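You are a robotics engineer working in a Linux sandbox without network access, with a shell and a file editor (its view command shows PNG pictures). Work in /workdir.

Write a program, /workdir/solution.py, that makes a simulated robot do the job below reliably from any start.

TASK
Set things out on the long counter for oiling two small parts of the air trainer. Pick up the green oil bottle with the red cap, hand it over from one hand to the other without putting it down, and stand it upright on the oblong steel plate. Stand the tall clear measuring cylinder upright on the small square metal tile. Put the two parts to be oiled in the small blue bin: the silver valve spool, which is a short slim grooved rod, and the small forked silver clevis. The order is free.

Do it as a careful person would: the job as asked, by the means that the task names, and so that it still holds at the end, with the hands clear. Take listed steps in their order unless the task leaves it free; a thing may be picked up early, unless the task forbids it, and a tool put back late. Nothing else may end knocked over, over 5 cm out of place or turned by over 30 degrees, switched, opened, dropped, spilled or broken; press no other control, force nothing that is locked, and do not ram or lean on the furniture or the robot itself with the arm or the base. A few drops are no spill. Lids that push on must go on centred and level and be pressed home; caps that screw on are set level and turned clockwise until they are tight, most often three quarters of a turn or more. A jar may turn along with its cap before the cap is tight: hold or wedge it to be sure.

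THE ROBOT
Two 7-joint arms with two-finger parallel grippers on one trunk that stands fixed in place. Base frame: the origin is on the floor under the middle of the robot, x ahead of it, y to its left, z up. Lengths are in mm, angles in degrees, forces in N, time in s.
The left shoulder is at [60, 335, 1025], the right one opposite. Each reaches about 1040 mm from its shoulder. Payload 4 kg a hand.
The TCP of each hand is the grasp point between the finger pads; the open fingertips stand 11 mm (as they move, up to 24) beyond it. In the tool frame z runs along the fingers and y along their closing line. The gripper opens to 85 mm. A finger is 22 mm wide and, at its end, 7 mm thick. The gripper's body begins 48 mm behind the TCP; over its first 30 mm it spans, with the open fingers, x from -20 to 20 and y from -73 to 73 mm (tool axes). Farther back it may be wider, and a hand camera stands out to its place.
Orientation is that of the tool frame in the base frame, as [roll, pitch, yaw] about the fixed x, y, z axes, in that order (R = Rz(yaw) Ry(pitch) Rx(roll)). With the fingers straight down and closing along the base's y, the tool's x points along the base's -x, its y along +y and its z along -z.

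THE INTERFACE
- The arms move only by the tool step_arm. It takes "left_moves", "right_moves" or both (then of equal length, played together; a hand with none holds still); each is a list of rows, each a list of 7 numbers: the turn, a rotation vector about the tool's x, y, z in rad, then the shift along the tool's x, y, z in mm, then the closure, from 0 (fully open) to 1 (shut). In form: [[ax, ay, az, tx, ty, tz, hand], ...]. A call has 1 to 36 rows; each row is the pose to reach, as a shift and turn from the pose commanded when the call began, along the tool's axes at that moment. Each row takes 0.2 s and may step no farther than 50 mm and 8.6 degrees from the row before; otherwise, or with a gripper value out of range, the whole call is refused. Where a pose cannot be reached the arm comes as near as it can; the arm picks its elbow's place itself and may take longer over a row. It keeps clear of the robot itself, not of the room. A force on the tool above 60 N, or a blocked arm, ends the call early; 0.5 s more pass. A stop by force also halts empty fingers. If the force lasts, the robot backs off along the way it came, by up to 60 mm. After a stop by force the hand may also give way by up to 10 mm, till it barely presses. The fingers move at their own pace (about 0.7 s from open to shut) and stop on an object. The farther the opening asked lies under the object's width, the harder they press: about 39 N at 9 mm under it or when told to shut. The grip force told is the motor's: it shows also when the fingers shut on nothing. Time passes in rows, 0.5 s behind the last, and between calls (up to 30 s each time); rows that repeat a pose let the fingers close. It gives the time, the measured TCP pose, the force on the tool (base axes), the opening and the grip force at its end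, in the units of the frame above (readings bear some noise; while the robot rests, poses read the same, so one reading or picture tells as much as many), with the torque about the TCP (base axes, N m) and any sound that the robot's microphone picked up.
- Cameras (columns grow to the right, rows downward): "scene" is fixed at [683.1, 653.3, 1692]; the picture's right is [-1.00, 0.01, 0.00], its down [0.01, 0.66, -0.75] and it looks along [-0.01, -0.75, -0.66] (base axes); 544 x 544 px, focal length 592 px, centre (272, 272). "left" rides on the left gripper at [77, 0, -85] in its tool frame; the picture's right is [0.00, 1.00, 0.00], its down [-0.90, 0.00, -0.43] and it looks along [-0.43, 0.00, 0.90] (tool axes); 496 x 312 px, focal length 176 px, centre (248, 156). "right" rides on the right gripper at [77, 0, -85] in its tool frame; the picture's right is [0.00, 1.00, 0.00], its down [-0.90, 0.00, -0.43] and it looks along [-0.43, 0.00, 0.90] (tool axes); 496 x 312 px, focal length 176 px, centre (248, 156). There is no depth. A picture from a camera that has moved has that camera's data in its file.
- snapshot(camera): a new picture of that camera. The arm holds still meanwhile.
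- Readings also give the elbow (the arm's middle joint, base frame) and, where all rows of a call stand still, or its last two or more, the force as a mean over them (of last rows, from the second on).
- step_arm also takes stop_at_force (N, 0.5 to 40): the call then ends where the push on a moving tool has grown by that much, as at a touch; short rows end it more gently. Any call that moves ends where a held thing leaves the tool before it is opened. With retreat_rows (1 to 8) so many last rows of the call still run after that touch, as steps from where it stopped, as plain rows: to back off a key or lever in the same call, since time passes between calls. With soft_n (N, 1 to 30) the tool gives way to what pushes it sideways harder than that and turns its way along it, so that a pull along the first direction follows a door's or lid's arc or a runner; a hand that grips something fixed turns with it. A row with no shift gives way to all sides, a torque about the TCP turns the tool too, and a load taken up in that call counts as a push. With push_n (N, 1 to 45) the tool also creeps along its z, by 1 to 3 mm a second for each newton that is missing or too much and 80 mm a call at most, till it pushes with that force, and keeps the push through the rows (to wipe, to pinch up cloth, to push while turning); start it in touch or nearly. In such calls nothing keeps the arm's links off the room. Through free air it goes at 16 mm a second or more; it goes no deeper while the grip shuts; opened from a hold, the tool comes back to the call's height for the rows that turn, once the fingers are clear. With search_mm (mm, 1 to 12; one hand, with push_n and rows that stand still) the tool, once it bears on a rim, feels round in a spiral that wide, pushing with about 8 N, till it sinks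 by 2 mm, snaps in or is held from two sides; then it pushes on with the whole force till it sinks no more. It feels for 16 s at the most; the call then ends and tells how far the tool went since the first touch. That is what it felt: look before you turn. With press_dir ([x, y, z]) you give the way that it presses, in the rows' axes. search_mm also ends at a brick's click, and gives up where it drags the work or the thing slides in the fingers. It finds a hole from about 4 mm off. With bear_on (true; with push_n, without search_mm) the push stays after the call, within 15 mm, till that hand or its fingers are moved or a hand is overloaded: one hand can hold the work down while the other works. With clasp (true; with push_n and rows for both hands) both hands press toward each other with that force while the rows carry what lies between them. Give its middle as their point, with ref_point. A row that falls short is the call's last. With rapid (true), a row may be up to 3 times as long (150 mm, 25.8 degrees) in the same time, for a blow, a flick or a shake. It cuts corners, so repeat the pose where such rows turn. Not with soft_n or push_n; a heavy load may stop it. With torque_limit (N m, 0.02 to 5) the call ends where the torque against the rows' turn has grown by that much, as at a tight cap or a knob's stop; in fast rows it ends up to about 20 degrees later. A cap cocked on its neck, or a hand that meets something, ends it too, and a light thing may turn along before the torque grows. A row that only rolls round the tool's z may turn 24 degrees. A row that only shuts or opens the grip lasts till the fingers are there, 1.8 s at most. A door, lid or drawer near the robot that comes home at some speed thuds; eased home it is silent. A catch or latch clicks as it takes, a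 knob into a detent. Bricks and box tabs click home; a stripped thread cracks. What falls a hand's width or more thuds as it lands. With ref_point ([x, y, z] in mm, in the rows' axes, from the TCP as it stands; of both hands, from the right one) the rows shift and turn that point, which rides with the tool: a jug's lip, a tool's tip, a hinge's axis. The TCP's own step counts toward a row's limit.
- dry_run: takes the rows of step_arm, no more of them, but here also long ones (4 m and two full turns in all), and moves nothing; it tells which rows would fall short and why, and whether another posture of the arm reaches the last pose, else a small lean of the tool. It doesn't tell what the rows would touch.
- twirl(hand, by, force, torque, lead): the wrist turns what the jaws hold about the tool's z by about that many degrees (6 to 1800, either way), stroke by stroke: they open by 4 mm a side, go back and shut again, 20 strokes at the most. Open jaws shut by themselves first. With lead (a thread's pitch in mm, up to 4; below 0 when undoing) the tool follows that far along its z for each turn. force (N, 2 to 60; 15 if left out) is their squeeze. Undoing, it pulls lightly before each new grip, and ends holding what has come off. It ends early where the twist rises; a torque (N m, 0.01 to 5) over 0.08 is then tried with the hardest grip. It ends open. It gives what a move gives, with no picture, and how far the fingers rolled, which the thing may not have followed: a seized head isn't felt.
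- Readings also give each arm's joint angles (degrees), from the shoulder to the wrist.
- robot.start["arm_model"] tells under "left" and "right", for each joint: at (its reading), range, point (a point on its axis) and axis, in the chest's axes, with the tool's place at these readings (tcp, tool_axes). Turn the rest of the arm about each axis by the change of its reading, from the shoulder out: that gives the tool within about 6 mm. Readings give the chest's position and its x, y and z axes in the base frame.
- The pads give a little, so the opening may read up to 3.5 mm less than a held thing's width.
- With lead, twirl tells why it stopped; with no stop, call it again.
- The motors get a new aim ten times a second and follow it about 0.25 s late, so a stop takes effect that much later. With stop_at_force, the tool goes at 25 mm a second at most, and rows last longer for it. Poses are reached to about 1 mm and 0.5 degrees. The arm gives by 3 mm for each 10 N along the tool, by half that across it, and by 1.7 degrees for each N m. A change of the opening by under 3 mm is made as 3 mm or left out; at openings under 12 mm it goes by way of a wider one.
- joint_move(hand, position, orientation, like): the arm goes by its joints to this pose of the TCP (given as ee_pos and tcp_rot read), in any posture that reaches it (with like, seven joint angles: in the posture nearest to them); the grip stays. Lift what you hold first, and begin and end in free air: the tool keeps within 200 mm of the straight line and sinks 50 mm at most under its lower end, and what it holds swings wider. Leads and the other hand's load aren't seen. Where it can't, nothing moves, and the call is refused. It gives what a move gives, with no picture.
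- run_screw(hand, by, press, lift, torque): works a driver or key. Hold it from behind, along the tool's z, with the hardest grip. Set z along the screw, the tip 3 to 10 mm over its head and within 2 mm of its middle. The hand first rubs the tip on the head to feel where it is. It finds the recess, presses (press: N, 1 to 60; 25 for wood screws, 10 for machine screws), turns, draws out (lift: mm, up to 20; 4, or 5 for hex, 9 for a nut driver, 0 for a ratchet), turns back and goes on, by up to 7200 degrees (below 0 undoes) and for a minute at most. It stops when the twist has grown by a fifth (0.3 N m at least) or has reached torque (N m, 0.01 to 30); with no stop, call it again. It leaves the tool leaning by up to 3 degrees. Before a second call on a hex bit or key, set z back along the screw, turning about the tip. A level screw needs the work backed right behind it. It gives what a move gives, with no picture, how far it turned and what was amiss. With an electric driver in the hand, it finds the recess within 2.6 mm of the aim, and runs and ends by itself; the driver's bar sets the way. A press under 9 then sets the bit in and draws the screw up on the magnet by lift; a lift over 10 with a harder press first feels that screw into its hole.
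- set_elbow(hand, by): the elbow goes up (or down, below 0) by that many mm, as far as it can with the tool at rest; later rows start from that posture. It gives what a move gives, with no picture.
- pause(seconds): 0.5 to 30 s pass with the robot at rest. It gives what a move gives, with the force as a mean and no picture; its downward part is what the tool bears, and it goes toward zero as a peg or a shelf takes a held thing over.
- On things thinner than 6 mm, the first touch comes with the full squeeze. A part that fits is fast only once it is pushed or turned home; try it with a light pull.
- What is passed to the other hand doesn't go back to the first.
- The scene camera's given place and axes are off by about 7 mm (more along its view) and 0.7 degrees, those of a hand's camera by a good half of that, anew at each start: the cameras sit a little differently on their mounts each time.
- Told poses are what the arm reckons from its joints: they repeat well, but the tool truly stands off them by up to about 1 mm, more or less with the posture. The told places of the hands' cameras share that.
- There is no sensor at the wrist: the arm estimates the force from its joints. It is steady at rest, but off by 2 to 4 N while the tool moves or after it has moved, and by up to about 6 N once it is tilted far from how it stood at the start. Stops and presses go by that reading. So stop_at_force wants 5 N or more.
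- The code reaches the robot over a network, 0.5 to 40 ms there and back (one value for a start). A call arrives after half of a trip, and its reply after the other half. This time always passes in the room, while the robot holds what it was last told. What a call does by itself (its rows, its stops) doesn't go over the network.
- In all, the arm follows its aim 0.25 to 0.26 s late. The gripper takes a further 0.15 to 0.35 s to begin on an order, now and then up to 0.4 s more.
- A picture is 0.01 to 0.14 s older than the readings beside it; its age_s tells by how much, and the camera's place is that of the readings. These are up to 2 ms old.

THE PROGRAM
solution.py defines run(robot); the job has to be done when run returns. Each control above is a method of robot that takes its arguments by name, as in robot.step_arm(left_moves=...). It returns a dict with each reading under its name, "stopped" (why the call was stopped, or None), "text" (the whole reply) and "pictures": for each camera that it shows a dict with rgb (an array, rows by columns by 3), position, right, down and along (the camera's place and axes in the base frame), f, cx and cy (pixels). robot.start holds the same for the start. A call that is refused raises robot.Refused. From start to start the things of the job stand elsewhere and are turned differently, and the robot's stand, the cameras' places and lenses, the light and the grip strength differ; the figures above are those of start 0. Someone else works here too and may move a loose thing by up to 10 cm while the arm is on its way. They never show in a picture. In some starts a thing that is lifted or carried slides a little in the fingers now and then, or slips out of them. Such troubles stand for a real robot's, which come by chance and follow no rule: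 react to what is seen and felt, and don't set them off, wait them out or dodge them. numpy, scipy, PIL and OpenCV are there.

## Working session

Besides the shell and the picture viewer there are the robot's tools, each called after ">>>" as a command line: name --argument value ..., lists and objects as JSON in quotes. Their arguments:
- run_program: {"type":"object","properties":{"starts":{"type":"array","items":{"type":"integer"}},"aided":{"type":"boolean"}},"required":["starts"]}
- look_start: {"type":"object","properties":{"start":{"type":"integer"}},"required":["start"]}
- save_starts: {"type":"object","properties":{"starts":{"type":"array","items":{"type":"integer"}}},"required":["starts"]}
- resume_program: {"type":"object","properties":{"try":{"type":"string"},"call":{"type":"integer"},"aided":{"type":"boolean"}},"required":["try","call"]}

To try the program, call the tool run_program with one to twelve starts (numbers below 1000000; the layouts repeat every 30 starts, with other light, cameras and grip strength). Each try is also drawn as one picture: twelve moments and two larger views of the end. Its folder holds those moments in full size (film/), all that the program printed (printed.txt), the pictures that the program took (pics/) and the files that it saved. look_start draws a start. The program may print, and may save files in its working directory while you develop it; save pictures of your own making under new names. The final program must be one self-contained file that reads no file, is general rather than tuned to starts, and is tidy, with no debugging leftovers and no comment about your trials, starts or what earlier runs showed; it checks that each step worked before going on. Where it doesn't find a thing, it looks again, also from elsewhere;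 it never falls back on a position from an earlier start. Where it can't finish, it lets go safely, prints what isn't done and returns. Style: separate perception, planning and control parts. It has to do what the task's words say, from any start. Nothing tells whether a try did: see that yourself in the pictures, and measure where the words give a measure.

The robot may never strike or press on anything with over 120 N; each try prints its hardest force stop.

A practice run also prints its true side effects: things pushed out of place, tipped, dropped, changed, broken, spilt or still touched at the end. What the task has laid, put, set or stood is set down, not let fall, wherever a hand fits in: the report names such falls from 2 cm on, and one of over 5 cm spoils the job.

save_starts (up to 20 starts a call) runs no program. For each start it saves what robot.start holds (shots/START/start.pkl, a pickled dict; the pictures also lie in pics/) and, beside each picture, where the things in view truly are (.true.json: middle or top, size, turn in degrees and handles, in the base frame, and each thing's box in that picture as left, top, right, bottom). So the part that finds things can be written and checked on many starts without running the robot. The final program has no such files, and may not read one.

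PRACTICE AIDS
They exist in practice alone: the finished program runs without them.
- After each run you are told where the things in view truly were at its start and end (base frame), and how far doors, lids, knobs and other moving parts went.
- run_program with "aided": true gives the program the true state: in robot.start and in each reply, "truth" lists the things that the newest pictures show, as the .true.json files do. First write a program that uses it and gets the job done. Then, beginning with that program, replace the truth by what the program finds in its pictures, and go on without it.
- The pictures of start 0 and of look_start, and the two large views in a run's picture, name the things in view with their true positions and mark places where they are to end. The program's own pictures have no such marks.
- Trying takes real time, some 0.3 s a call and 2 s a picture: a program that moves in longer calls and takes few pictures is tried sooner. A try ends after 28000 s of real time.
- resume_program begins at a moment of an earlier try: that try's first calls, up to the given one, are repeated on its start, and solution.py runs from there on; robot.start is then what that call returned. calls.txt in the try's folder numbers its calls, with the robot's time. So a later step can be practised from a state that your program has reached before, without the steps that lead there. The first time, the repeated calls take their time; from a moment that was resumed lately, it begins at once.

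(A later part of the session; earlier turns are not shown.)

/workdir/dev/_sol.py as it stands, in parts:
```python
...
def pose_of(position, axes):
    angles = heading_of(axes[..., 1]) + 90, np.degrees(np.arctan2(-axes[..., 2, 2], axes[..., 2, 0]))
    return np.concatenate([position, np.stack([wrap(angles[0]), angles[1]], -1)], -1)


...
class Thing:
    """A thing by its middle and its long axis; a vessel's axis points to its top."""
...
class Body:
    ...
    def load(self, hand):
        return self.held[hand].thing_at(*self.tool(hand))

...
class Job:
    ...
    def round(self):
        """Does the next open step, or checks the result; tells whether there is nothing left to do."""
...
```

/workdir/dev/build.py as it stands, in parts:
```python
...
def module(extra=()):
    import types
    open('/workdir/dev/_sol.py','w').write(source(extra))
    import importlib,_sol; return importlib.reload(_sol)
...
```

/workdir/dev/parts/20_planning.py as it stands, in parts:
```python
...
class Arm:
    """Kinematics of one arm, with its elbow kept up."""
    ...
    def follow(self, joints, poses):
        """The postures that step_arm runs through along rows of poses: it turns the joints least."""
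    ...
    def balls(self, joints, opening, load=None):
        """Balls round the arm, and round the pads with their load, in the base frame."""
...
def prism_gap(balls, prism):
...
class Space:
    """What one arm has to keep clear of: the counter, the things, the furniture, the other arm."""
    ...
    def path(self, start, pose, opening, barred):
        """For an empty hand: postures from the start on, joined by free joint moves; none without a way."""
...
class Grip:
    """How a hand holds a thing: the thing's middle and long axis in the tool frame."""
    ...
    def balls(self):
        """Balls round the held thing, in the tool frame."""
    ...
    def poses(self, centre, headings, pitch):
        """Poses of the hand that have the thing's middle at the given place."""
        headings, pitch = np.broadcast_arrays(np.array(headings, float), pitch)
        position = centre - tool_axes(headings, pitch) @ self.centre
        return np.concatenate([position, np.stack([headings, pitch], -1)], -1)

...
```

>>> run_program --starts '[6,14,15,16,17,18,19]' --aided true

```text
start 6: the program ran to its end; ended at 344 s after 277 calls; force stops 0; side effects: none; picture: runs/012_start6/film.png
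truly, at the start (base frame, mm): air tool oil can middle [545.0, -572.0, 985.0], turned -22.0 degrees; steel slide plate middle [701.0, -252.0, 906.0], turned 170.0 degrees; measuring cylinder middle [475.0, -455.0, 985.0], turned 160.0 degrees; polished metal tile middle [867.0, -40.0, 904.0], turned -99.0 degrees; valve spool middle [780.0, 217.0, 983.0], turned -90.0 degrees; bin blue top [499.0, -129.0, 903.0], turned 101.0 degrees; rod clevis middle [468.0, -8.0, 910.0], turned -74.0 degrees; parts bin middle [499.0, -129.0, 925.0], turned 101.0 degrees
truly, at the end (base frame, mm): air tool oil can middle [703.0, -256.0, 997.0], turned 40.0 degrees; steel slide plate middle [701.0, -252.0, 906.0], turned 170.0 degrees; measuring cylinder middle [867.0, -39.0, 994.0], turned -177.0 degrees; polished metal tile middle [867.0, -40.0, 904.0], turned -99.0 degrees; valve spool middle [457.0, -141.0, 911.0], turned -78.0 degrees; bin blue top [499.0, -129.0, 903.0], turned 101.0 degrees; rod clevis middle [512.0, -133.0, 913.0], turned 146.0 degrees; counter reset button middle [703.0, 470.0, 1108.0], slid to -0.0 (shut 0.0, open 5.0); relay box stop button middle [703.0, 525.0, 1108.0], slid to -0.0 (shut 0.0, open 5.0); relay box start button middle [703.0, 580.0, 1108.0], slid to -0.0 (shut 0.0, open 5.0)
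truly, parts that move: counter reset button slides from 0 (shut) to 5 (open) mm: -0 at the start, -0 to -0 on the way, -0 at the end; relay box stop button slides from 0 (shut) to 5 (open) mm: -0 at the start, -0 to -0 on the way, -0 at the end; relay box start button slides from 0 (shut) to 5 (open) mm: -0 at the start, -0 to -0 on the way, -0 at the end; air motor lever turns from -28 (shut) to 28 (open) degrees: 0 at the start, 0 to 0 on the way, 0 at the end; fourth cupboard right door turns from 0 (shut) to 100 (open) degrees: 0 at the start, 0 to 0 on the way, 0 at the end
17 cylinder l 36 
84 bottle r 11 
  call 173 WRONG plate [-2.5 -7.4  0. ] tilt 0
  call 181 slid bottle to 40
196 clevis l 33 
234 spool l 5 
  call 272 moved spool [-18.   -3.9   0. ]
calls 278 looks 56 cpu 103

start 14: the program ran to its end; ended at 321 s after 268 calls; force stops 0; side effects: clevis was dropped, not set down; rod clevis was let fall 5 cm into its place; picture: runs/012_start14/film.png
truly, at the start (base frame, mm): air tool oil can middle [460.0, -188.0, 985.0], turned 24.0 degrees; steel slide plate middle [866.0, -238.0, 906.0], turned 68.0 degrees; measuring cylinder middle [680.0, -330.0, 985.0], turned -35.0 degrees; polished metal tile middle [834.0, 30.0, 904.0], turned 13.0 degrees; valve spool middle [728.0, 320.0, 983.0], turned -90.0 degrees; bin blue top [660.0, 150.0, 903.0], turned -28.0 degrees; rod clevis middle [518.0, 106.0, 910.0], turned 81.0 degrees; parts bin middle [660.0, 150.0, 925.0], turned -28.0 degrees
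truly, at the end (base frame, mm): air tool oil can middle [867.0, -236.0, 997.0], turned -47.0 degrees; steel slide plate middle [866.0, -238.0, 906.0], turned 68.0 degrees; measuring cylinder middle [835.0, 30.0, 994.0], turned -25.0 degrees; polished metal tile middle [834.0, 30.0, 904.0], turned 13.0 degrees; valve spool middle [661.0, 145.0, 911.0], turned -163.0 degrees; bin blue top [659.0, 150.0, 903.0], turned -28.0 degrees; rod clevis middle [636.0, 161.0, 913.0], turned 13.0 degrees; counter reset button middle [703.0, 470.0, 1108.0], slid to -0.0 (shut 0.0, open 5.0); relay box stop button middle [703.0, 525.0, 1108.0], slid to -0.0 (shut 0.0, open 5.0); relay box start button middle [703.0, 580.0, 1108.0], slid to -0.0 (shut 0.0, open 5.0)
truly, parts that move: counter reset button slides from 0 (shut) to 5 (open) mm: -0 at the start, -0 to -0 on the way, -0 at the end; relay box stop button slides from 0 (shut) to 5 (open) mm: -0 at the start, -0 to -0 on the way, -0 at the end; relay box start button slides from 0 (shut) to 5 (open) mm: -0 at the start, -0 to -0 on the way, -0 at the end; fourth cupboard left door turns from 0 (shut) to 100 (open) degrees: 0 at the start, 0 to 0 on the way, 0 at the end; relay box power switch turns from 0 (shut) to 90 (open) degrees: 0 at the start, 0 to 0 on the way, 0 at the end
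  find WRONG supply [5.6 4.4 0.5]
17 cylinder l 35 
  call 49 slid cylinder to 145
76 bottle l 19 
176 clevis l 25 
  call 203 step_arm stopped in row 6 (left hand): the held thing left the tool; the commanded pose is now the 
Planning anew: the left hand has no hold of the clevis.
227 spool l 10 
calls 269 looks 50 cpu 66

start 15: the program ran to its end; ended at 315 s after 259 calls; force stops 1, the hardest at 60 N; side effects: none; picture: runs/012_start15/film.png
truly, at the start (base frame, mm): air tool oil can middle [659.0, -400.0, 985.0], turned -89.0 degrees; steel slide plate middle [855.0, -279.0, 906.0], turned 134.0 degrees; measuring cylinder middle [696.0, -232.0, 985.0], turned -45.0 degrees; polished metal tile middle [537.0, 51.0, 904.0], turned 13.0 degrees; valve spool middle [780.0, 191.0, 983.0], turned -90.0 degrees; bin blue top [775.0, 25.0, 903.0], turned 27.0 degrees; rod clevis middle [543.0, -206.0, 910.0], turned 133.0 degrees
truly, at the end (base frame, mm): air tool oil can middle [856.0, -280.0, 997.0], turned -162.0 degrees; steel slide plate middle [855.0, -279.0, 906.0], turned 134.0 degrees; measuring cylinder middle [536.0, 49.0, 994.0], turned -45.0 degrees; polished metal tile middle [537.0, 51.0, 904.0], turned 13.0 degrees; valve spool middle [770.0, 44.0, 911.0], turned -154.0 degrees; bin blue top [776.0, 26.0, 903.0], turned 26.0 degrees; rod clevis middle [789.0, 13.0, 913.0], turned 161.0 degrees; relay box stop button middle [703.0, 475.0, 1108.0], slid to -0.0 (shut 0.0, open 5.0); relay box start button middle [703.0, 530.0, 1108.0], slid to -0.0 (shut 0.0, open 5.0)
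truly, parts that move: counter reset button slides from 0 (shut) to 5 (open) mm: -0 at the start, -0 to -0 on the way, -0 at the end; relay box stop button slides from 0 (shut) to 5 (open) mm: -0 at the start, -0 to -0 on the way, -0 at the end; relay box start button slides from 0 (shut) to 5 (open) mm: -0 at the start, -0 to -0 on the way, -0 at the end; fourth cupboard right door turns from 0 (shut) to 100 (open) degrees: 0 at the start, 0 to 0 on the way, 0 at the end
17 cylinder r 33 
72 bottle l 7 
  call 153 slid bottle to 43
  call 153 WRONG bottle [-1.4  1.5 -7.8] tilt 0
  call 157 slid bottle to 35
172 clevis l 18 
220 spool l -13 
  call 241 step_arm stopped in row 15 (left hand): the force on the tool passed its limit at 60 N (the reading
Trying again: the left hand stopped in row 15 (left hand): the force on the tool passed its limit at 60 N (the readings are from after the stop); the commanded pose is now the measured one.
calls 260 looks 51 cpu 77

start 16: the program ran to its end; ended at 384 s after 308 calls; force stops 0; side effects: none; picture: runs/012_start16/film.png
truly, at the start (base frame, mm): air tool oil can middle [456.0, -273.0, 985.0], turned 18.0 degrees; steel slide plate middle [888.0, -71.0, 906.0], turned -132.0 degrees; measuring cylinder middle [628.0, -194.0, 985.0], turned 55.0 degrees; polished metal tile middle [512.0, 59.0, 904.0], turned -62.0 degrees; valve spool middle [780.0, 324.0, 983.0], turned -90.0 degrees; bin blue top [577.0, 267.0, 903.0], turned -163.0 degrees; rod clevis middle [688.0, 81.0, 910.0], turned 107.0 degrees; parts bin middle [577.0, 267.0, 925.0], turned -163.0 degrees
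truly, at the end (base frame, mm): air tool oil can middle [890.0, -72.0, 997.0], turned -45.0 degrees; steel slide plate middle [888.0, -71.0, 906.0], turned -132.0 degrees; measuring cylinder middle [513.0, 58.0, 994.0], turned 30.0 degrees; polished metal tile middle [512.0, 59.0, 904.0], turned -62.0 degrees; valve spool middle [567.0, 271.0, 911.0], turned -117.0 degrees; bin blue top [577.0, 267.0, 903.0], turned -163.0 degrees; rod clevis middle [591.0, 260.0, 913.0], turned 61.0 degrees; counter reset button middle [703.0, 520.0, 1108.0], slid to -0.0 (shut 0.0, open 5.0); parts bin middle [577.0, 267.0, 925.0], turned -163.0 degrees; relay box stop button middle [703.0, 575.0, 1108.0], slid to -0.0 (shut 0.0, open 5.0); relay box start button middle [703.0, 630.0, 1108.0], slid to -0.0 (shut 0.0, open 5.0)
truly, parts that move: counter reset button slides from 0 (shut) to 5 (open) mm: -0 at the start, -0 to -0 on the way, -0 at the end; relay box stop button slides from 0 (shut) to 5 (open) mm: -0 at the start, -0 to -0 on the way, -0 at the end; relay box start button slides from 0 (shut) to 5 (open) mm: -0 at the start, -0 to -0 on the way, -0 at the end; air motor lever turns from -28 (shut) to 28 (open) degrees: 0 at the start, 0 to 0 on the way, 0 at the end; fourth cupboard left door turns from 0 (shut) to 100 (open) degrees: 0 at the start, 0 to 0 on the way, 0 at the end
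17 cylinder l 32 
64 bottle l 13 
  call 96 slid bottle to 105
168 clevis l 13 
  call 187 moved clevis [ 61.2 -51.8   0. ]
Planning anew: the clevis isn't where it was.
191 clevis l 20 
221 spool l 2 
  call 242 step_arm stopped in row 6 (left hand): the held thing left the tool; the commanded pose is now the 
Planning anew: the left hand has no hold of the spool.
267 spool l 4 
calls 309 looks 58 cpu 105

start 17: the program ran to its end; ended at 322 s after 259 calls; force stops 0; side effects: none; picture: runs/012_start17/film.png
truly, at the start (base frame, mm): air tool oil can middle [878.0, -279.0, 985.0], turned -65.0 degrees; steel slide plate middle [894.0, 74.0, 906.0], turned 151.0 degrees; measuring cylinder middle [639.0, -152.0, 985.0], turned 99.0 degrees; polished metal tile middle [665.0, -61.0, 904.0], turned -68.0 degrees; valve spool middle [820.0, 370.0, 983.0], turned -90.0 degrees; bin blue top [461.0, 68.0, 903.0], turned 75.0 degrees; rod clevis middle [647.0, 65.0, 910.0], turned -88.0 degrees; parts bin middle [461.0, 68.0, 925.0], turned 75.0 degrees
truly, at the end (base frame, mm): air tool oil can middle [877.0, 85.0, 997.0], turned 37.0 degrees; steel slide plate middle [894.0, 74.0, 906.0], turned 151.0 degrees; measuring cylinder middle [666.0, -62.0, 994.0], turned 97.0 degrees; polished metal tile middle [665.0, -61.0, 904.0], turned -68.0 degrees; valve spool middle [460.0, 66.0, 911.0], turned -60.0 degrees; bin blue top [461.0, 68.0, 903.0], turned 75.0 degrees; rod clevis middle [482.0, 80.0, 913.0], turned -62.0 degrees; counter reset button middle [703.0, 520.0, 1108.0], slid to -0.0 (shut 0.0, open 5.0); relay box stop button middle [703.0, 575.0, 1108.0], slid to -0.0 (shut 0.0, open 5.0); relay box start button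 middle [703.0, 630.0, 1108.0], slid to -0.0 (shut 0.0, open 5.0)
truly, parts that move: counter reset button slides from 0 (shut) to 5 (open) mm: -0 at the start, -0 to -0 on the way, -0 at the end; relay box stop button slides from 0 (shut) to 5 (open) mm: -0 at the start, -0 to -0 on the way, -0 at the end; relay box start button slides from 0 (shut) to 5 (open) mm: -0 at the start, -0 to -0 on the way, -0 at the end; shock absorber rod slides from 0 (shut) to 23 (open) mm: -0 at the start, -0 to -0 on the way, -0 at the end; relay box power switch turns from 0 (shut) to 90 (open) degrees: 0 at the start, 0 to 0 on the way, 0 at the end
17 bottle r 14 
  call 94 slid bottle to 29
  call 94 WRONG bottle [0.5 0.2 7.1] tilt 5
Trying again: the left hand meets something on the way down with the bottle.
  call 114 slid bottle to 35
133 cylinder l 26 
172 clevis r 11 
211 spool l 3 
calls 260 looks 52 cpu 89

start 18: the program ran to its end; ended at 362 s after 315 calls; force stops 0; side effects: none; picture: runs/012_start18/film.png
truly, at the start (base frame, mm): air tool oil can middle [738.0, -332.0, 985.0], turned 131.0 degrees; steel slide plate middle [649.0, -72.0, 906.0], turned 49.0 degrees; measuring cylinder middle [564.0, -379.0, 985.0], turned -175.0 degrees; polished metal tile middle [800.0, -47.0, 904.0], turned 161.0 degrees; valve spool middle [701.0, 270.0, 983.0], turned -90.0 degrees; bin blue top [577.0, 103.0, 903.0], turned 42.0 degrees; rod clevis middle [564.0, -189.0, 910.0], turned 107.0 degrees; parts bin middle [577.0, 103.0, 925.0], turned 42.0 degrees; power supply box middle [697.0, 271.0, 937.0], turned -98.0 degrees
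truly, at the end (base frame, mm): air tool oil can middle [650.0, -72.0, 997.0], turned -79.0 degrees; steel slide plate middle [649.0, -72.0, 906.0], turned 49.0 degrees; measuring cylinder middle [800.0, -47.0, 994.0], turned -173.0 degrees; polished metal tile middle [800.0, -47.0, 904.0], turned 161.0 degrees; valve spool middle [559.0, 90.0, 911.0], turned -48.0 degrees; bin blue top [577.0, 103.0, 903.0], turned 42.0 degrees; rod clevis middle [586.0, 119.0, 913.0], turned 88.0 degrees; counter reset button middle [703.0, 420.0, 1108.0], slid to -0.0 (shut 0.0, open 5.0); relay box start button middle [703.0, 530.0, 1108.0], slid to -0.0 (shut 0.0, open 5.0)
truly, parts that move: counter reset button slides from 0 (shut) to 5 (open) mm: -0 at the start, -0 to -0 on the way, -0 at the end; relay box start button slides from 0 (shut) to 5 (open) mm: -0 at the start, -0 to -0 on the way, -0 at the end; relay box stop button slides from 0 (shut) to 5 (open) mm: -0 at the start, -0 to -0 on the way, -0 at the end; fourth cupboard right door turns from 0 (shut) to 100 (open) degrees: 0 at the start, 0 to 0 on the way, 0 at the end; fourth cupboard left door turns from 0 (shut) to 100 (open) degrees: 0 at the start, 0 to 0 on the way, 0 at the end
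17 cylinder l 36 
76 bottle r 15 
  call 105 slid bottle to 141
Trying again: the load has slid too far in the right hand.
Trying again: the load has slid too far in the right hand.
Planning anew: the load has slid too far in the right hand.
128 bottle r 45 
226 clevis r 33 
271 spool l 5 
calls 316 looks 64 cpu 93

start 19: the program ran to its end; ended at 667 s after 412 calls; force stops 0; side effects: none; picture: runs/012_start19/film.png
truly, at the start (base frame, mm): air tool oil can middle [475.0, -435.0, 985.0], turned -52.0 degrees; steel slide plate middle [739.0, -118.0, 906.0], turned -175.0 degrees; measuring cylinder middle [710.0, -371.0, 985.0], turned -70.0 degrees; polished metal tile middle [750.0, 71.0, 904.0], turned -46.0 degrees; valve spool middle [780.0, 268.0, 983.0], turned -90.0 degrees; bin blue top [554.0, -71.0, 903.0], turned -86.0 degrees; rod clevis middle [582.0, -305.0, 910.0], turned 169.0 degrees; parts bin middle [554.0, -71.0, 925.0], turned -86.0 degrees; power supply box middle [776.0, 269.0, 937.0], turned -98.0 degrees
truly, at the end (base frame, mm): air tool oil can middle [739.0, -117.0, 997.0], turned -14.0 degrees; steel slide plate middle [739.0, -118.0, 906.0], turned -175.0 degrees; measuring cylinder middle [751.0, 69.0, 994.0], turned -89.0 degrees; polished metal tile middle [750.0, 71.0, 904.0], turned -46.0 degrees; valve spool middle [555.0, -76.0, 911.0], turned 4.0 degrees; bin blue top [554.0, -71.0, 903.0], turned -86.0 degrees; rod clevis middle [566.0, -45.0, 913.0], turned -177.0 degrees; counter reset button middle [703.0, 470.0, 1108.0], slid to -0.0 (shut 0.0, open 5.0); relay box stop button middle [703.0, 525.0, 1108.0], slid to -0.0 (shut 0.0, open 5.0); relay box start button middle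 [703.0, 580.0, 1108.0], slid to -0.0 (shut 0.0, open 5.0)
truly, parts that move: counter reset button slides from 0 (shut) to 5 (open) mm: -0 at the start, -0 to -0 on the way, -0 at the end; relay box stop button slides from 0 (shut) to 5 (open) mm: -0 at the start, -0 to -0 on the way, -0 at the end; relay box start button slides from 0 (shut) to 5 (open) mm: -0 at the start, -0 to -0 on the way, -0 at the end; air motor lever turns from -28 (shut) to 28 (open) degrees: 0 at the start, 0 to 0 on the way, 0 at the end; fourth cupboard right door turns from 0 (shut) to 100 (open) degrees: 0 at the start, 0 to 0 on the way, 0 at the end
17 bottle r 15 
  call 103 slid bottle to 34
  call 130 moved bottle [-2.5 11.   0. ]
130 bottle l 36 
160 cylinder r 35 
226 clevis l 2 
Trying again: the left hand has no free way for the clevis.
Trying again: the left hand has no free way for the clevis.
Planning anew: the left hand has no free way for the clevis.
281 clevis l -11 
Trying again: the left hand has no free way for the clevis.
Trying again: the left hand has no free way for the clevis.
Planning anew: the left hand has no free way for the clevis.
324 clevis r -13 
360 spool l 2 
calls 413 looks 85 cpu 310
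```

```bash
cd /workdir/dev; cat show.py; python3 show.py 012_start14 196 208 clevis; echo; python3 show.py 012_start15 228 252 spool
```

```text
import pickle,sys,glob,numpy as np
np.set_printoptions(precision=1,suppress=True,linewidth=200)
def log(run): return pickle.load(open(glob.glob(f'/workdir/runs/{run}*/log.pkl')[0],'rb'))
if __name__=='__main__':
    L=log(sys.argv[1]); a,b=int(sys.argv[2]),int(sys.argv[3]); thing=sys.argv[4] if len(sys.argv)>4 else None
    for i in range(a,min(b+1,len(L))):
        n,k,r,T=L[i][:4]
        tr=f" | {np.array(T[thing]['centre'])} y{T[thing]['yaw']:.0f} t{T[thing]['tilt']} age{i-T[thing]['call']}" if thing in T else ''
        if n=='snapshot': print(i,'snap',k['camera'],tr); continue
        h=k.get('hand') or ('left' if 'left_moves' in k else 'right')
        if h+'_ee_pos' not in r: print(i,n); continue
        print(i,n[:5],h[0],'t%.0f'%r['t'],np.array(r[h+'_ee_pos']),np.array(r[h+'_tcp_rot'])[1:],'F',np.array(r[h+'_contact_force']),'o',r[h+'_opening'],r[h+'_grasp_force'],(r['stopped'] or '')[:70],tr)
196 snap scene  | [517. 107. 923.] y82 t0 age0
197 snap left  | [517. 107. 923.] y82 t0 age0
198 snap right  | [517. 107. 923.] y82 t0 age0
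199 step_ l t238 [596.2 129.8 984.8] [-19.6  47.1] F [-1.4 -0.7  0.6] o 20.0 23.4   | [601. 135. 965.] y47 t0 age0
200 snap scene  | [601. 135. 965.] y47 t0 age0
201 snap left  | [601. 135. 965.] y47 t0 age0
202 snap right  | [601. 135. 965.] y47 t0 age0
203 step_ l t240 [641.6 148.  985. ] [-20.1  27.3] F [ 0.1 -2.4  2. ] o 8.0 0.0 stopped in row 6 (left hand): the held thing left the tool; the comman  | [636. 161. 913.] y13 t0 age0
204 step_ l t242 [641.6 148.4 984.9] [-20.1  27.3] F [-0.1 -1.   1.1] o 20.0 0.2   | [636. 161. 913.] y13 t0 age0
205 step_ l t244 [ 641.4  147.5 1114.8] [-20.1  27.5] F [-0.2 -1.9  1.8] o 20.0 0.0   | [636. 161. 913.] y13 t0 age0
206 snap scene  | [636. 161. 913.] y13 t0 age0
207 snap left  | [636. 161. 913.] y13 t0 age0
208 snap right  | [636. 161. 913.] y13 t0 age0

228 snap left  | [780. 191. 983.] y-90 t0 age0
229 snap right  | [780. 191. 983.] y-90 t0 age0
230 step_ l t285 [ 748.   191.6 1019.7] [-47.9  -0.2] F [-1.8 -1.3 -0.7] o 85.3 0.1   | [780. 191. 983.] y-90 t0 age0
231 snap scene  | [780. 191. 983.] y-90 t0 age0
232 snap left  | [780. 191. 983.] y-90 t0 age0
233 snap right  | [780. 191. 983.] y-90 t0 age0
234 step_ l t288 [774.  192.4 995.5] [-48.2   0.4] F [-0.8 -2.3 -0.5] o 85.3 0.0   | [780. 191. 983.] y-90 t0 age0
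235 step_ l t289 [773.9 192.4 996.5] [-48.2   0.5] F [-1.4 -2.6 -2. ] o 75.2 0.2   | [780. 191. 983.] y-90 t0 age0
236 step_ l t291 [773.8 192.3 996.7] [-48.2   0.5] F [-1.5 -3.  -1.2] o 70.0 44.6   | [780. 192. 983.] y-90 t0 age0
237 step_ l t292 [ 774.   192.1 1009.8] [-48.2   0.5] F [-4.7 -0.7 -1.6] o 70.0 44.0   | [780. 192. 996.] y-89 t0 age0
238 snap scene  | [780. 192. 996.] y-89 t0 age0
239 snap left  | [780. 192. 996.] y-90 t0 age0
240 snap right  | [780. 192. 996.] y-90 t0 age0
241 step_ l t296 [731.5  76.9 986.2] [-34.  -28.1] F [-2.5 -2.  -3. ] o 70.0 44.0 stopped in row 15 (left hand): the force on the tool passed its limit   | [734.  76. 971.] y-117 t14 age0
242 snap scene  | [734.  76. 971.] y-117 t14 age0
243 snap left  | [734.  77. 970.] y-117 t14 age0
244 snap right  | [734.  77. 970.] y-117 t14 age0
245 step_ l t300 [767.7  46.9 977.4] [-29.8 -62.9] F [-1.7 -1.6 -2. ] o 70.0 44.3   | [768.  45. 962.] y-153 t18 age0
246 snap scene  | [768.  45. 962.] y-153 t18 age0
247 snap left  | [768.  45. 962.] y-153 t18 age0
248 snap right  | [768.  45. 962.] y-153 t18 age0
249 step_ l t304 [767.8  46.4 940.3] [-30.1 -63.7] F [-0.4 -2.1 -2.1] o 70.0 44.9   | [768.  44. 925.] y-153 t18 age0
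250 step_ l t306 [767.7  46.2 940.3] [-30.1 -63.7] F [-1.3 -1.6 -1.6] o 76.0 0.0   | [770.  44. 911.] y-154 t30 age0
251 step_ l t308 [ 766.4   45.6 1016.1] [-30.1 -63.7] F [-0.8 -1.3 -2.4] o 76.0 0.0   | [770.  44. 911.] y-154 t30 age0
252 snap scene  | [770.  44. 911.] y-154 t30 age0
```

```bash
cd /workdir/dev; cat losses.py; python3 losses.py '../runs/0*' 2>&1 | tail -40; ls ../runs/012_start14
```

```text
import show,sys,glob,os,numpy as np
for r in [os.path.basename(x) for a in sys.argv[1:] for x in sorted(glob.glob('/workdir/runs/'+a))]:
    L=show.pickle.load(open(f'/workdir/runs/{r}/log.pkl','rb')); rd=L[0][2]; grab={}
    for i,(n,k,rep,T) in enumerate(L):
        if 'left_ee_pos' not in rep: continue
        for h in('left','right'):
            p=np.array(rep[h+'_ee_pos'])
            if rep[h+'_grasp_force']>10 and rd[h+'_grasp_force']<=10: grab[h]=(min((x for x in T if x in('bottle','cylinder','spool','clevis')),key=lambda x:np.linalg.norm(np.array(T[x]['centre'])-p)),p)
            if 'left the tool' in (rep['stopped'] or '') and rep[h+'_grasp_force']<10 and rd[h+'_grasp_force']>10:
                nm=grab[h][0]; e=L[min(i+14,len(L)-1)][3][nm]
                print(r,i,nm,'grabbed',grab[h][1],'lost',p,'ends',np.array(e['centre']),e['yaw'],e['tilt'],'supply',np.array(T.get('supply',{}).get('centre',[0])) if nm=='spool' else '')
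        rd=rep
Traceback (most recent call last):
  File "/workdir/dev/losses.py", line 3, in <module>
    L=show.pickle.load(open(f'/workdir/runs/{r}/log.pkl','rb')); rd=L[0][2]; grab={}
                                                                    ~~~~^^^
IndexError: tuple index out of range
calls.txt
film
film.png
log.pkl
looks.pkl
pics
printed.txt
solution.py
```

```bash
cd /workdir/dev; cat build.py; cat > gaps.py <<'E'
# gaps.py RUN CALL : model gaps (with true places) along the commanded rows of one call
import sys,pickle,show,build,numpy as np
from scipy.spatial.transform import Rotation
M=build.module()
run,c=sys.argv[1],int(sys.argv[2]); L=show.log(run); K=pickle.load(open(f'/workdir/runs/{run}/looks.pkl','rb'))
lk=[k for k in K if k['call']<=c][-1]
st=L[0][2]; n,k,rep,T=L[c]; h='left' if 'left_moves' in k else 'right'
rd=[l[2] for l in L[:c] if 'left_ee_pos' in l[2]][-1]
arm=M.Arm(st['arm_model'][h],np.array(st['chest position']))
things={n:M.Thing(*v) for n,v in lk['after'].items()}
for n,t in things.items(): print(n,t.centre,'%.0f'%t.yaw,np.array(T[n]['centre']) if n in T else '',T.get(n,{}).get('yaw'))
g=M.Grip(*lk['held_after'][h]) if h in lk['held_after'] else None
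p=np.array(rd[h+'_ee_pos']); A=Rotation.from_euler('xyz',rd[h+'_tcp_rot'],degrees=True).as_matrix()
rows=np.array(k[h+'_moves']); poses=M.pose_of(p+rows[:,3:6]@A.T,A@Rotation.from_rotvec(rows[:,:3]).as_matrix())
J=arm.follow(np.array(rd[h+'_joint angles']),poses[None])[0]
sp=M.Space(arm,things)
for i,(q,j) in enumerate(zip(poses,J)):
    body,ends=arm.balls(j,rd[h+'_opening'],g)
    out=[]
    for nm,B in(('body',body),('ends',ends)):
        G=[(M.prism_gap(B[b:b+1],pr),name,b) for name,pr in sp.prisms for b in range(len(B))]
        G.sort(key=lambda x:x[0]); out.append('%s %.1f %s #%d'%(nm,*G[0]))
    print(i+1,q,j.round(),out)
print(rep['text'][:900])
E
python3 gaps.py 012_start15 241
```

```text
import sys,glob
def source(extra=()):
    fs=sorted(glob.glob('/workdir/dev/parts/[0-8]*.py'))+['/workdir/dev/parts/'+e for e in extra]
    return ''.join(open(f).read() for f in fs).rstrip('\n')+'\n'
def module(extra=()):
    import types
    open('/workdir/dev/_sol.py','w').write(source(extra))
    import importlib,_sol; return importlib.reload(_sol)
if __name__=='__main__':
    open('/workdir/solution.py','w').write(source(sys.argv[1:]))
bin [777.9  24.5 925. ] 27 [775.  25. 925.] 27.0
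valve [ 784.6 -607.5  918. ] 91 [ 780. -609.  917.] -90.0
supply [778.5 187.6 937.5] 82 [776. 187. 937.] -98.0
plate [ 856.4 -281.1  906. ] 135 [ 855. -279.  906.] 134.0
tile [538.9  49.9 904.5] 103 [537.  51. 904.] 13.0
cylinder [537.6  49.5 994. ] 0 [536.  49. 994.] -45.0
bottle [ 856.6 -279.6  997. ] 0 [ 856. -280.  997.] -162.0
clevis [788.4  14.  913. ] -18 [788.  12. 913.] 161.0
1 [ 769.9  182.3 1006.9   -1.9   43. ] [ 15.  34.  -2.  87.  40.  18. -48.] ['body 24.9 trainer #27', 'ends 10.6 supply #28']
2 [ 765.8  172.5 1004.    -3.9   44.3] [ 13.  34.  -5.  86.  39.  19. -44.] ['body 32.4 supply #16', 'ends 7.6 supply #28']
3 [ 761.7  162.7 1001.1   -6.    45.5] [ 11.  34.  -9.  85.  38.  20. -41.] ['body 30.2 supply #15', 'ends 4.6 supply #28']
4 [757.6 152.9 998.2  -8.   46.8] [  9.  35. -12.  85.  36.  22. -38.] ['body 27.9 supply #15', 'ends 1.7 supply #27']
5 [753.5 143.1 995.3 -10.1  48. ] [  8.  35. -15.  84.  35.  23. -35.] ['body 25.7 supply #15', 'ends -1.3 supply #27']
6 [749.4 133.3 992.4 -12.2  49.2] [  6.  36. -18.  83.  35.  25. -32.] ['body 23.5 supply #15', 'ends -4.3 supply #26']
7 [745.3 123.5 989.4 -14.2  50.5] [  5.  37. -21.  82.  34.  27. -29.] ['body 21.3 supply #15', 'ends -7.2 supply #25']
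8 [741.2 113.7 986.5 -16.3  51.7] [  5.  37. -23.  81.  33.  29. -26.] ['body 19.2 supply #15', 'ends -10.2 supply #24']
9 [737.1 103.9 983.6 -18.4  53. ] [  4.  38. -25.  80.  32.  31. -24.] ['body 17.1 supply #15', 'ends -9.7 supply #0']
10 [733.   94.1 980.7 -20.4  54.2] [  4.  39. -27.  78.  32.  32. -21.] ['body 15.0 supply #15', 'ends -5.0 supply #1']
11 [728.9  84.3 977.8 -22.5  55.4] [  4.  40. -29.  77.  31.  34. -19.] ['body 13.0 supply #15', 'ends 4.4 supply #1']
12 [728.9  84.3 977.8 -22.5  55.4] [  4.  40. -29.  77.  31.  34. -19.] ['body 13.0 supply #15', 'ends 4.4 supply #1']
13 [732.4  80.8 977.8 -26.2  55.9] [  1.  42. -32.  75.  30.  36. -13.] ['body 11.7 supply #15', 'ends 6.0 bin #28']
14 [735.9  77.4 977.8 -29.9  56.3] [ -1.  43. -35.  73.  29.  38.  -8.] ['body 12.1 supply #15', 'ends 6.0 bin #27']
15 [739.3  73.9 977.8 -33.6  56.7] [ -2.  45. -38.  70.  29.  40.  -3.] ['body 12.9 supply #15', 'ends 6.0 bin #27']
16 [742.8  70.4 977.8 -37.4  57.1] [ -3.  47. -41.  68.  28.  42.   3.] ['body 8.0 trainer #13', 'ends 6.0 bin #26']
t: 296.1
left_ee_pos: [731.5, 76.9, 986.2]
left_tcp_rot: [-178.5, -34.0, -28.1]
left_contact_force: [-2.5, -2.0, -3.0]
left_moment: [0.16, -0.46, 0.17]
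left_opening: 70.0
left_grasp_force: 44.0
left_joint angles: [2.5, 40.9, -31.2, 74.1, 29.4, 37.2, -11.9]
left_elbow: [333.0, 324.1, 1345.0]
right_ee_pos: [350.4, -499.6, 1229.6]
right_tcp_rot: [179.8, -34.9, 10.0]
right_contact_force: [-0.4, -0.2, -2.1]
right_moment: [0.09, -0.07, 0.01]
right_opening: 85.3
right_grasp_force: 0.1
right_joint angles: [-58.7, -11.1, 1.1, 92.8, -32.3, 85.4, 68.7]
right_elbow: [12.9, -264.0, 1437.9]
left joints allow a turn about the tool's z of: [210.0, -220.0]
chest position: [-0.1, -0.1, 1024.8]
chest axes: [[1.0, 0.0, -0.0001], [0.0, 1.0, 0.0001], [0.0001, -0.0001, 1.0]]
stops so far: 1, the hardest at 60 N
stopped in row 15 (left hand): the force on the tool passed its limit at 60 N (the readings are from
```

```bash
cd /workdir/dev; cat > heights.py <<'E'
import sys,pickle,show,glob,os,numpy as np
from scipy.spatial.transform import Rotation
E=[];D=[];S=[]
def tool(r,h): return np.array(r[h+'_ee_pos']),Rotation.from_euler('xyz',r[h+'_tcp_rot'],degrees=True).as_matrix()
for r in [os.path.basename(x) for a in sys.argv[1:] for x in sorted(glob.glob('/workdir/runs/'+a))]:
    L=show.pickle.load(open(f'/workdir/runs/{r}/log.pkl','rb')); rd=L[0][2]; grab={}
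    for i,(n,k,rep,T) in enumerate(L):
        if 'left_ee_pos' not in rep or n=='snapshot': continue
        for h in('left','right'):
            p,A=tool(rep,h)
            if n=='step_arm' and h+'_moves' in k and not rep['stopped']:
                p0,A0=tool(rd,h); row=np.array(k[h+'_moves'][-1]); tgt=p0+A0@row[3:6]
                if h in grab and abs(row[:6]).sum()>0:
                    Tn=L[min(i+2,len(L)-1)][3]; nm,c=grab[h]
                    e=Tn[nm]['centre'][2]-(p+A@c)[2] if Tn[nm]['call']>=i else np.nan
                    if rep[h+'_grasp_force']>10:
                        print(r,i,nm,'meas-tgt %.1f'%(p-tgt)[2],'dz %.0f'%(tgt-p0)[2],'true-pred %.1f'%e,'tilt',Tn[nm]['tilt'],'d %.0f'%np.linalg.norm(tgt-p0)); E.append(e); D.append((p-tgt)[2])
            if rep[h+'_grasp_force']>10 and rd[h+'_grasp_force']<=10:
                nm=min((x for x in T if x in('bottle','cylinder','spool','clevis')),key=lambda x:np.linalg.norm(np.array(T[x]['centre'])-p))
                if nm in('spool','clevis'):
                    c=np.array(T[nm]['centre'],float); c[2]=910 if nm=='clevis' else 983 if c[2]>950 else 908
                    grab[h]=(nm,(c-p)@A)
            if rep[h+'_grasp_force']<10: grab.pop(h,None)
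        rd=rep
E=np.array(E);D=np.array(D); E=E[abs(E)<4]; D=D[abs(D)<5]
print('true-pred',E.mean(),E.std(),np.percentile(E,[2,10,50,90,98]).round(2)); print('meas-tgt',D.mean(),D.std(),np.percentile(D,[2,10,50,90,98]))
E
python3 heights.py '012*' | tail -70; python3 heights.py '008*' '009*' | tail -2
```

```text
012_start14 195 clevis meas-tgt -0.4 dz 14 true-pred -0.6 tilt 0 d 14
012_start14 199 clevis meas-tgt -0.3 dz 42 true-pred -0.6 tilt 0 d 96
012_start14 247 spool meas-tgt 0.8 dz 14 true-pred 0.2 tilt 2 d 14
012_start14 251 spool meas-tgt -0.9 dz -33 true-pred -0.5 tilt 4 d 132
012_start14 255 spool meas-tgt 0.3 dz 1 true-pred -0.6 tilt 8 d 128
012_start14 259 spool meas-tgt -0.0 dz -43 true-pred -10.3 tilt 30 d 43
012_start15 195 clevis meas-tgt 0.1 dz 14 true-pred -0.1 tilt 0 d 14
012_start15 199 clevis meas-tgt -0.3 dz 42 true-pred 0.4 tilt 0 d 123
012_start15 203 clevis meas-tgt 0.1 dz 0 true-pred 0.0 tilt 0 d 172
012_start15 207 clevis meas-tgt 0.7 dz -0 true-pred -0.6 tilt 0 d 40
012_start15 211 clevis meas-tgt -0.6 dz -1 true-pred -0.3 tilt 0 d 5
012_start15 215 clevis meas-tgt 1.0 dz -53 true-pred 0.1 tilt 0 d 53
012_start15 237 spool meas-tgt -0.9 dz 14 true-pred -0.1 tilt 0 d 14
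012_start15 245 spool meas-tgt -0.5 dz -8 true-pred -0.4 tilt 18 d 48
012_start15 249 spool meas-tgt 0.4 dz -38 true-pred -14.3 tilt 30 d 38
012_start16 204 clevis meas-tgt -0.5 dz 14 true-pred -0.5 tilt 0 d 14
012_start16 208 clevis meas-tgt 0.6 dz 42 true-pred -1.1 tilt 2 d 137
012_start16 212 clevis meas-tgt 0.5 dz -0 true-pred -2.0 tilt 5 d 153
012_start16 216 clevis meas-tgt -0.7 dz -48 true-pred -3.8 tilt 0 d 49
012_start16 238 spool meas-tgt -0.1 dz 14 true-pred 0.1 tilt 1 d 14
012_start16 287 spool meas-tgt -0.2 dz 14 true-pred 0.2 tilt 7 d 14
012_start16 291 spool meas-tgt -0.3 dz -33 true-pred -0.2 tilt 16 d 172
012_start16 295 spool meas-tgt -0.5 dz 0 true-pred -0.0 tilt 17 d 11
012_start16 299 spool meas-tgt 0.3 dz -47 true-pred -4.8 tilt 9 d 47
012_start17 194 clevis meas-tgt 0.9 dz 14 true-pred 0.1 tilt 0 d 14
012_start17 198 clevis meas-tgt -0.1 dz 42 true-pred -0.2 tilt 4 d 130
012_start17 202 clevis meas-tgt -0.2 dz 0 true-pred -0.1 tilt 5 d 41
012_start17 206 clevis meas-tgt -0.1 dz -48 true-pred -5.3 tilt 0 d 48
012_start17 234 spool meas-tgt -0.3 dz 14 true-pred -0.7 tilt 0 d 14
012_start17 238 spool meas-tgt 0.3 dz -18 true-pred 0.2 tilt 8 d 187
012_start17 242 spool meas-tgt 0.2 dz -16 true-pred -0.0 tilt 16 d 176
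012_start17 246 spool meas-tgt 0.1 dz -0 true-pred 0.1 tilt 20 d 104
012_start17 250 spool meas-tgt -0.4 dz -48 true-pred -3.4 tilt 9 d 48
012_start18 246 clevis meas-tgt 0.6 dz 14 true-pred 0.4 tilt 0 d 14
012_start18 250 clevis meas-tgt -0.3 dz 42 true-pred -0.3 tilt 0 d 113
012_start18 254 clevis meas-tgt 0.3 dz 0 true-pred 0.2 tilt 0 d 184
012_start18 258 clevis meas-tgt 0.3 dz -0 true-pred 0.2 tilt 0 d 24
012_start18 262 clevis meas-tgt 0.3 dz -0 true-pred 0.2 tilt 0 d 4
012_start18 266 clevis meas-tgt 0.7 dz -54 true-pred -0.2 tilt 0 d 54
012_start18 293 spool meas-tgt 0.1 dz 14 true-pred -0.1 tilt 1 d 14
012_start18 297 spool meas-tgt 0.0 dz -34 true-pred -0.3 tilt 4 d 130
012_start18 301 spool meas-tgt 0.7 dz 0 true-pred -0.0 tilt 9 d 103
012_start18 305 spool meas-tgt -0.4 dz -44 true-pred -8.9 tilt 4 d 44
012_start19 255 clevis meas-tgt 0.2 dz 14 true-pred -0.2 tilt 0 d 14
012_start19 268 clevis meas-tgt -1.1 dz 42 true-pred 0.0 tilt 1 d 42
012_start19 272 clevis meas-tgt 1.6 dz -46 true-pred -10.7 tilt 0 d 46
012_start19 298 clevis meas-tgt 0.2 dz 14 true-pred -0.2 tilt 0 d 14
012_start19 311 clevis meas-tgt -0.3 dz 42 true-pred 0.4 tilt 0 d 42
012_start19 315 clevis meas-tgt -0.6 dz -47 true-pred -8.3 tilt 0 d 47
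012_start19 343 clevis meas-tgt 0.4 dz 14 true-pred -0.4 tilt 0 d 14
012_start19 347 clevis meas-tgt -0.1 dz 41 true-pred -0.5 tilt 0 d 135
012_start19 351 clevis meas-tgt -0.1 dz 0 true-pred -0.5 tilt 1 d 130
012_start19 355 clevis meas-tgt 0.3 dz -38 true-pred -14.9 tilt 0 d 38
012_start19 382 spool meas-tgt -0.8 dz 14 true-pred 0.8 tilt 1 d 14
012_start19 386 spool meas-tgt 1.1 dz -19 true-pred 0.3 tilt 10 d 186
012_start19 390 spool meas-tgt -0.5 dz -14 true-pred 0.2 tilt 19 d 169
012_start19 394 spool meas-tgt 0.4 dz 0 true-pred 0.3 tilt 22 d 65
012_start19 398 spool meas-tgt -0.3 dz -0 true-pred 0.0 tilt 21 d 4
012_start19 402 spool meas-tgt 0.5 dz -43 true-pred -9.8 tilt 49 d 43
012_start6 213 clevis meas-tgt 0.8 dz 14 true-pred 0.2 tilt 0 d 14
012_start6 217 clevis meas-tgt -0.6 dz 42 true-pred 0.2 tilt 0 d 58
012_start6 221 clevis meas-tgt -0.7 dz 1 true-pred -0.7 tilt 0 d 51
012_start6 225 clevis meas-tgt 0.6 dz 1 true-pred -1.0 tilt 0 d 40
012_start6 251 spool meas-tgt -0.5 dz 14 true-pred -0.5 tilt 1 d 14
012_start6 255 spool meas-tgt -0.2 dz -18 true-pred -0.1 tilt 12 d 192
012_start6 259 spool meas-tgt 0.7 dz -15 true-pred 0.3 tilt 24 d 179
012_start6 263 spool meas-tgt -0.2 dz -1 true-pred 0.1 tilt 29 d 93
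012_start6 267 spool meas-tgt 0.3 dz -43 true-pred -10.3 tilt 102 d 43
true-pred -0.27106582945151164 0.7679774123757988 [-3.2 -0.7 -0.1  0.3  0.4]
meas-tgt 0.03929795338375103 0.538667934890561 [-0.9 -0.6  0.   0.7  1.1]
true-pred -0.4810383534242175 0.8223766063255687 [-3.5 -1.6 -0.2  0.2  0.3]
meas-tgt -0.07983925898989801 0.5438928427517407 [-1.2 -0.9  0.   0.5  1. ]
```

```bash
cd /workdir/dev; cat resume.py; cat > ../solution.py <<'E'
import numpy as np
from scipy.spatial.transform import Rotation
def run(robot):
    r=robot.start
    def move(d,n):
        nonlocal r
        A=Rotation.from_euler('xyz',r['left_tcp_rot'],degrees=True).as_matrix()
        r=robot.step_arm(left_moves=[[0,0,0,*(np.array(d)*(i+1)/n@A),1-9/85] for i in range(n)])
        s=robot.snapshot(camera='left')
        print(r['left_ee_pos'],r['stopped'],[(t['name'],t['centre']) for t in s['truth'] if t['name'] in('rod clevis','parts bin')])
    move([0,0,-2.9],1)
    for i in range(6):
        move([10,4,0],1)
        if r['stopped']: break
E
sed -n 195,206p ../runs/012_start14/calls.txt | cut -c1-150
```

```text
"""resume.py RUN CALL keeper laid,laid [code]: builds solution.py for resume_program"""
import sys,pickle,build,numpy as np
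run,call,keeper,laid=sys.argv[1],int(sys.argv[2]),sys.argv[3],sys.argv[4].split(',')
L=pickle.load(open(f'/workdir/runs/{run}/log.pkl','rb')); lk=[l for l in pickle.load(open(f'/workdir/runs/{run}/looks.pkl','rb')) if l['call']-1<=call][-1]
def pl(x): return {k:pl(v) for k,v in x.items()} if isinstance(x,dict) else np.array(x).tolist()
R=dict(start=dict(arm_model=pl(L[0][2]['arm_model'])),keeper=None if keeper=='-' else keeper,laid=laid,mounts=pl(lk['mounts']),things={n:(pl(t[1]),pl(t[2])) for n,t in lk['after'].items()},code=sys.argv[5] if len(sys.argv)>5 else '')
open('/workdir/solution.py','w').write(build.source(['90_truth.py']).replace('RESUME={}',f'RESUME={R!r}'))
195 232.7 s step_arm
196 232.8 s snapshot
197 232.8 s snapshot
198 232.8 s snapshot
199 237.5 s step_arm
200 237.5 s snapshot
201 237.5 s snapshot
202 237.5 s snapshot
203 239.9 s step_arm
204 241.7 s step_arm
205 244.4 s step_arm
206 244.4 s snapshot
```

>>> resume_program --try "012_start14" --call 199 --aided true

```text
start 14: the program ran to its end; ended at 238 s after 8 calls; force stops 0; side effects: rod clevis was let fall 3 cm into its place; picture: runs/013_start14/film.png
truly, at the start (base frame, mm): air tool oil can middle [460.0, -188.0, 985.0], turned 24.0 degrees; steel slide plate middle [866.0, -238.0, 906.0], turned 68.0 degrees; measuring cylinder middle [680.0, -330.0, 985.0], turned -35.0 degrees; polished metal tile middle [834.0, 30.0, 904.0], turned 13.0 degrees; valve spool middle [728.0, 320.0, 983.0], turned -90.0 degrees; bin blue top [660.0, 150.0, 903.0], turned -28.0 degrees; rod clevis middle [518.0, 106.0, 910.0], turned 81.0 degrees; parts bin middle [660.0, 150.0, 925.0], turned -28.0 degrees
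truly, at the end (base frame, mm): air tool oil can middle [867.0, -236.0, 997.0], turned -47.0 degrees; steel slide plate middle [866.0, -238.0, 906.0], turned 68.0 degrees; measuring cylinder middle [835.0, 30.0, 994.0], turned -25.0 degrees; polished metal tile middle [834.0, 30.0, 904.0], turned 13.0 degrees; valve spool middle [728.0, 320.0, 983.0], turned -90.0 degrees; bin blue top [660.0, 150.0, 903.0], turned -28.0 degrees; rod clevis middle [645.0, 177.0, 913.0], turned 54.0 degrees; parts bin middle [660.0, 150.0, 925.0], turned -28.0 degrees; power supply box middle [724.0, 320.0, 937.0], turned -98.0 degrees; counter reset button middle [703.0, 470.0, 1108.0], slid to -0.0 (shut 0.0, open 5.0); relay box stop button middle [703.0, 525.0, 1108.0], slid to -0.0 (shut 0.0, open 5.0)
truly, parts that move: counter reset button slides from 0 (shut) to 5 (open) mm: -0 at the start, -0 to -0 on the way, -0 at the end; relay box stop button slides from 0 (shut) to 5 (open) mm: -0 at the start, -0 to -0 on the way, -0 at the end; relay box start button slides from 0 (shut) to 5 (open) mm: -0 at the start, -0 to -0 on the way, -0 at the end; fourth cupboard left door turns from 0 (shut) to 100 (open) degrees: 0 at the start, 0 to 0 on the way, 0 at the end
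[596.7, 130.4, 982.4] None [('rod clevis', [602.0, 136.0, 963.0]), ('parts bin', [660.0, 150.0, 925.0])]
[605.8, 134.2, 981.6] None [('rod clevis', [611.0, 139.0, 963.0]), ('parts bin', [660.0, 150.0, 925.0])]
[616.3, 138.5, 982.2] None [('rod clevis', [621.0, 146.0, 929.0]), ('parts bin', [660.0, 150.0, 925.0])]
[622.0, 139.9, 981.6] stopped in row 1 (left hand): the held thing left the tool; the commanded pose is now the measured one [('rod clevis', [645.0, 177.0, 913.0]), ('parts bin', [660.0, 150.0, 925.0])]
```

```bash
cd /workdir/dev; cat > cross.py <<'E'
import sys,show,numpy as np
from scipy.spatial.transform import Rotation
run,c,h,nm=sys.argv[1],int(sys.argv[2]),sys.argv[3],sys.argv[4]
L=show.log(run)
def tool(r): return np.array(r[h+'_ee_pos']),Rotation.from_euler('xyz',r[h+'_tcp_rot'],degrees=True).as_matrix()
i=max(i for i in range(c) if L[i][0]=='step_arm' and L[i][2][h+'_grasp_force']>10 and L[i-1][2][h+'_grasp_force']<10)
p,A=tool(L[i][2]); cen=np.array(L[i][3][nm]['centre'],float); cen[2]=910 if nm=='clevis' else 983
off=(cen-p)@A; b=L[c][3]['bin']['centre']; w=L[c][2][h+'_opening']
open('/workdir/solution.py','w').write(f'''
import numpy as np
from scipy.spatial.transform import Rotation
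def run(robot):
    r=robot.start; h={h!r}; off=np.array({off.tolist()}); b=np.array({b},float); half={10 if nm=='clevis' else 8}
    def tool(): return np.array(r[h+'_ee_pos']),Rotation.from_euler('xyz',r[h+'_tcp_rot'],degrees=True).as_matrix()
    p,A0=tool(); out=(p+A0@off-b)*(1,1,0); out/=np.linalg.norm(out)
    def move(to,step):
        nonlocal r
        p,A=tool(); d=to-A0@off-p; n=int(np.ceil(np.linalg.norm(d)/step)); t=Rotation.from_matrix(A.T@A0).as_rotvec()
        r=robot.step_arm(**{{h+'_moves':[[*t,*(d*(i+1)/n@A),1-({w}-11)/85] for i in range(n)]}})
        if r['stopped']: print(r['stopped']); raise SystemExit
        p,A=tool(); return round((p+A@off)[2]-half-950,1)
    def bin_():
        s=robot.snapshot(camera='scene'); T={{t['name']:t for t in s['truth']}}
        if 'bin blue' not in T: s=robot.snapshot(camera=h); T={{t['name']:t for t in s['truth']}}
        return T['bin blue']['top'][:2],T['bin blue']['yaw']
    def at(d,c): return np.array([*(b+out*d)[:2],950+half+c])
    move(at(115,6),12)
    for c in (2.5,2,1.5,1,0.5,0):
        a=move(at(115,c),12); e=move(at(10,c),12); s1=bin_(); f=move(at(115,c),6); s2=bin_()
        print(c,a,e,f,s1,s2)
        if np.hypot(*(np.array(s2[0])-b[:2]))>15: break
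''')
E
python3 cross.py 012_start18 250 left clevis
```

```text
Traceback (most recent call last):
  File "/workdir/dev/cross.py", line 6, in <module>
    i=max(i for i in range(c) if L[i][0]=='step_arm' and L[i][2][h+'_grasp_force']>10 and L[i-1][2][h+'_grasp_force']<10)
  File "/workdir/dev/cross.py", line 6, in <genexpr>
    i=max(i for i in range(c) if L[i][0]=='step_arm' and L[i][2][h+'_grasp_force']>10 and L[i-1][2][h+'_grasp_force']<10)
                                                                                          ~~~~~~~~~^^^^^^^^^^^^^^^^^^
KeyError: 'left_grasp_force'
```

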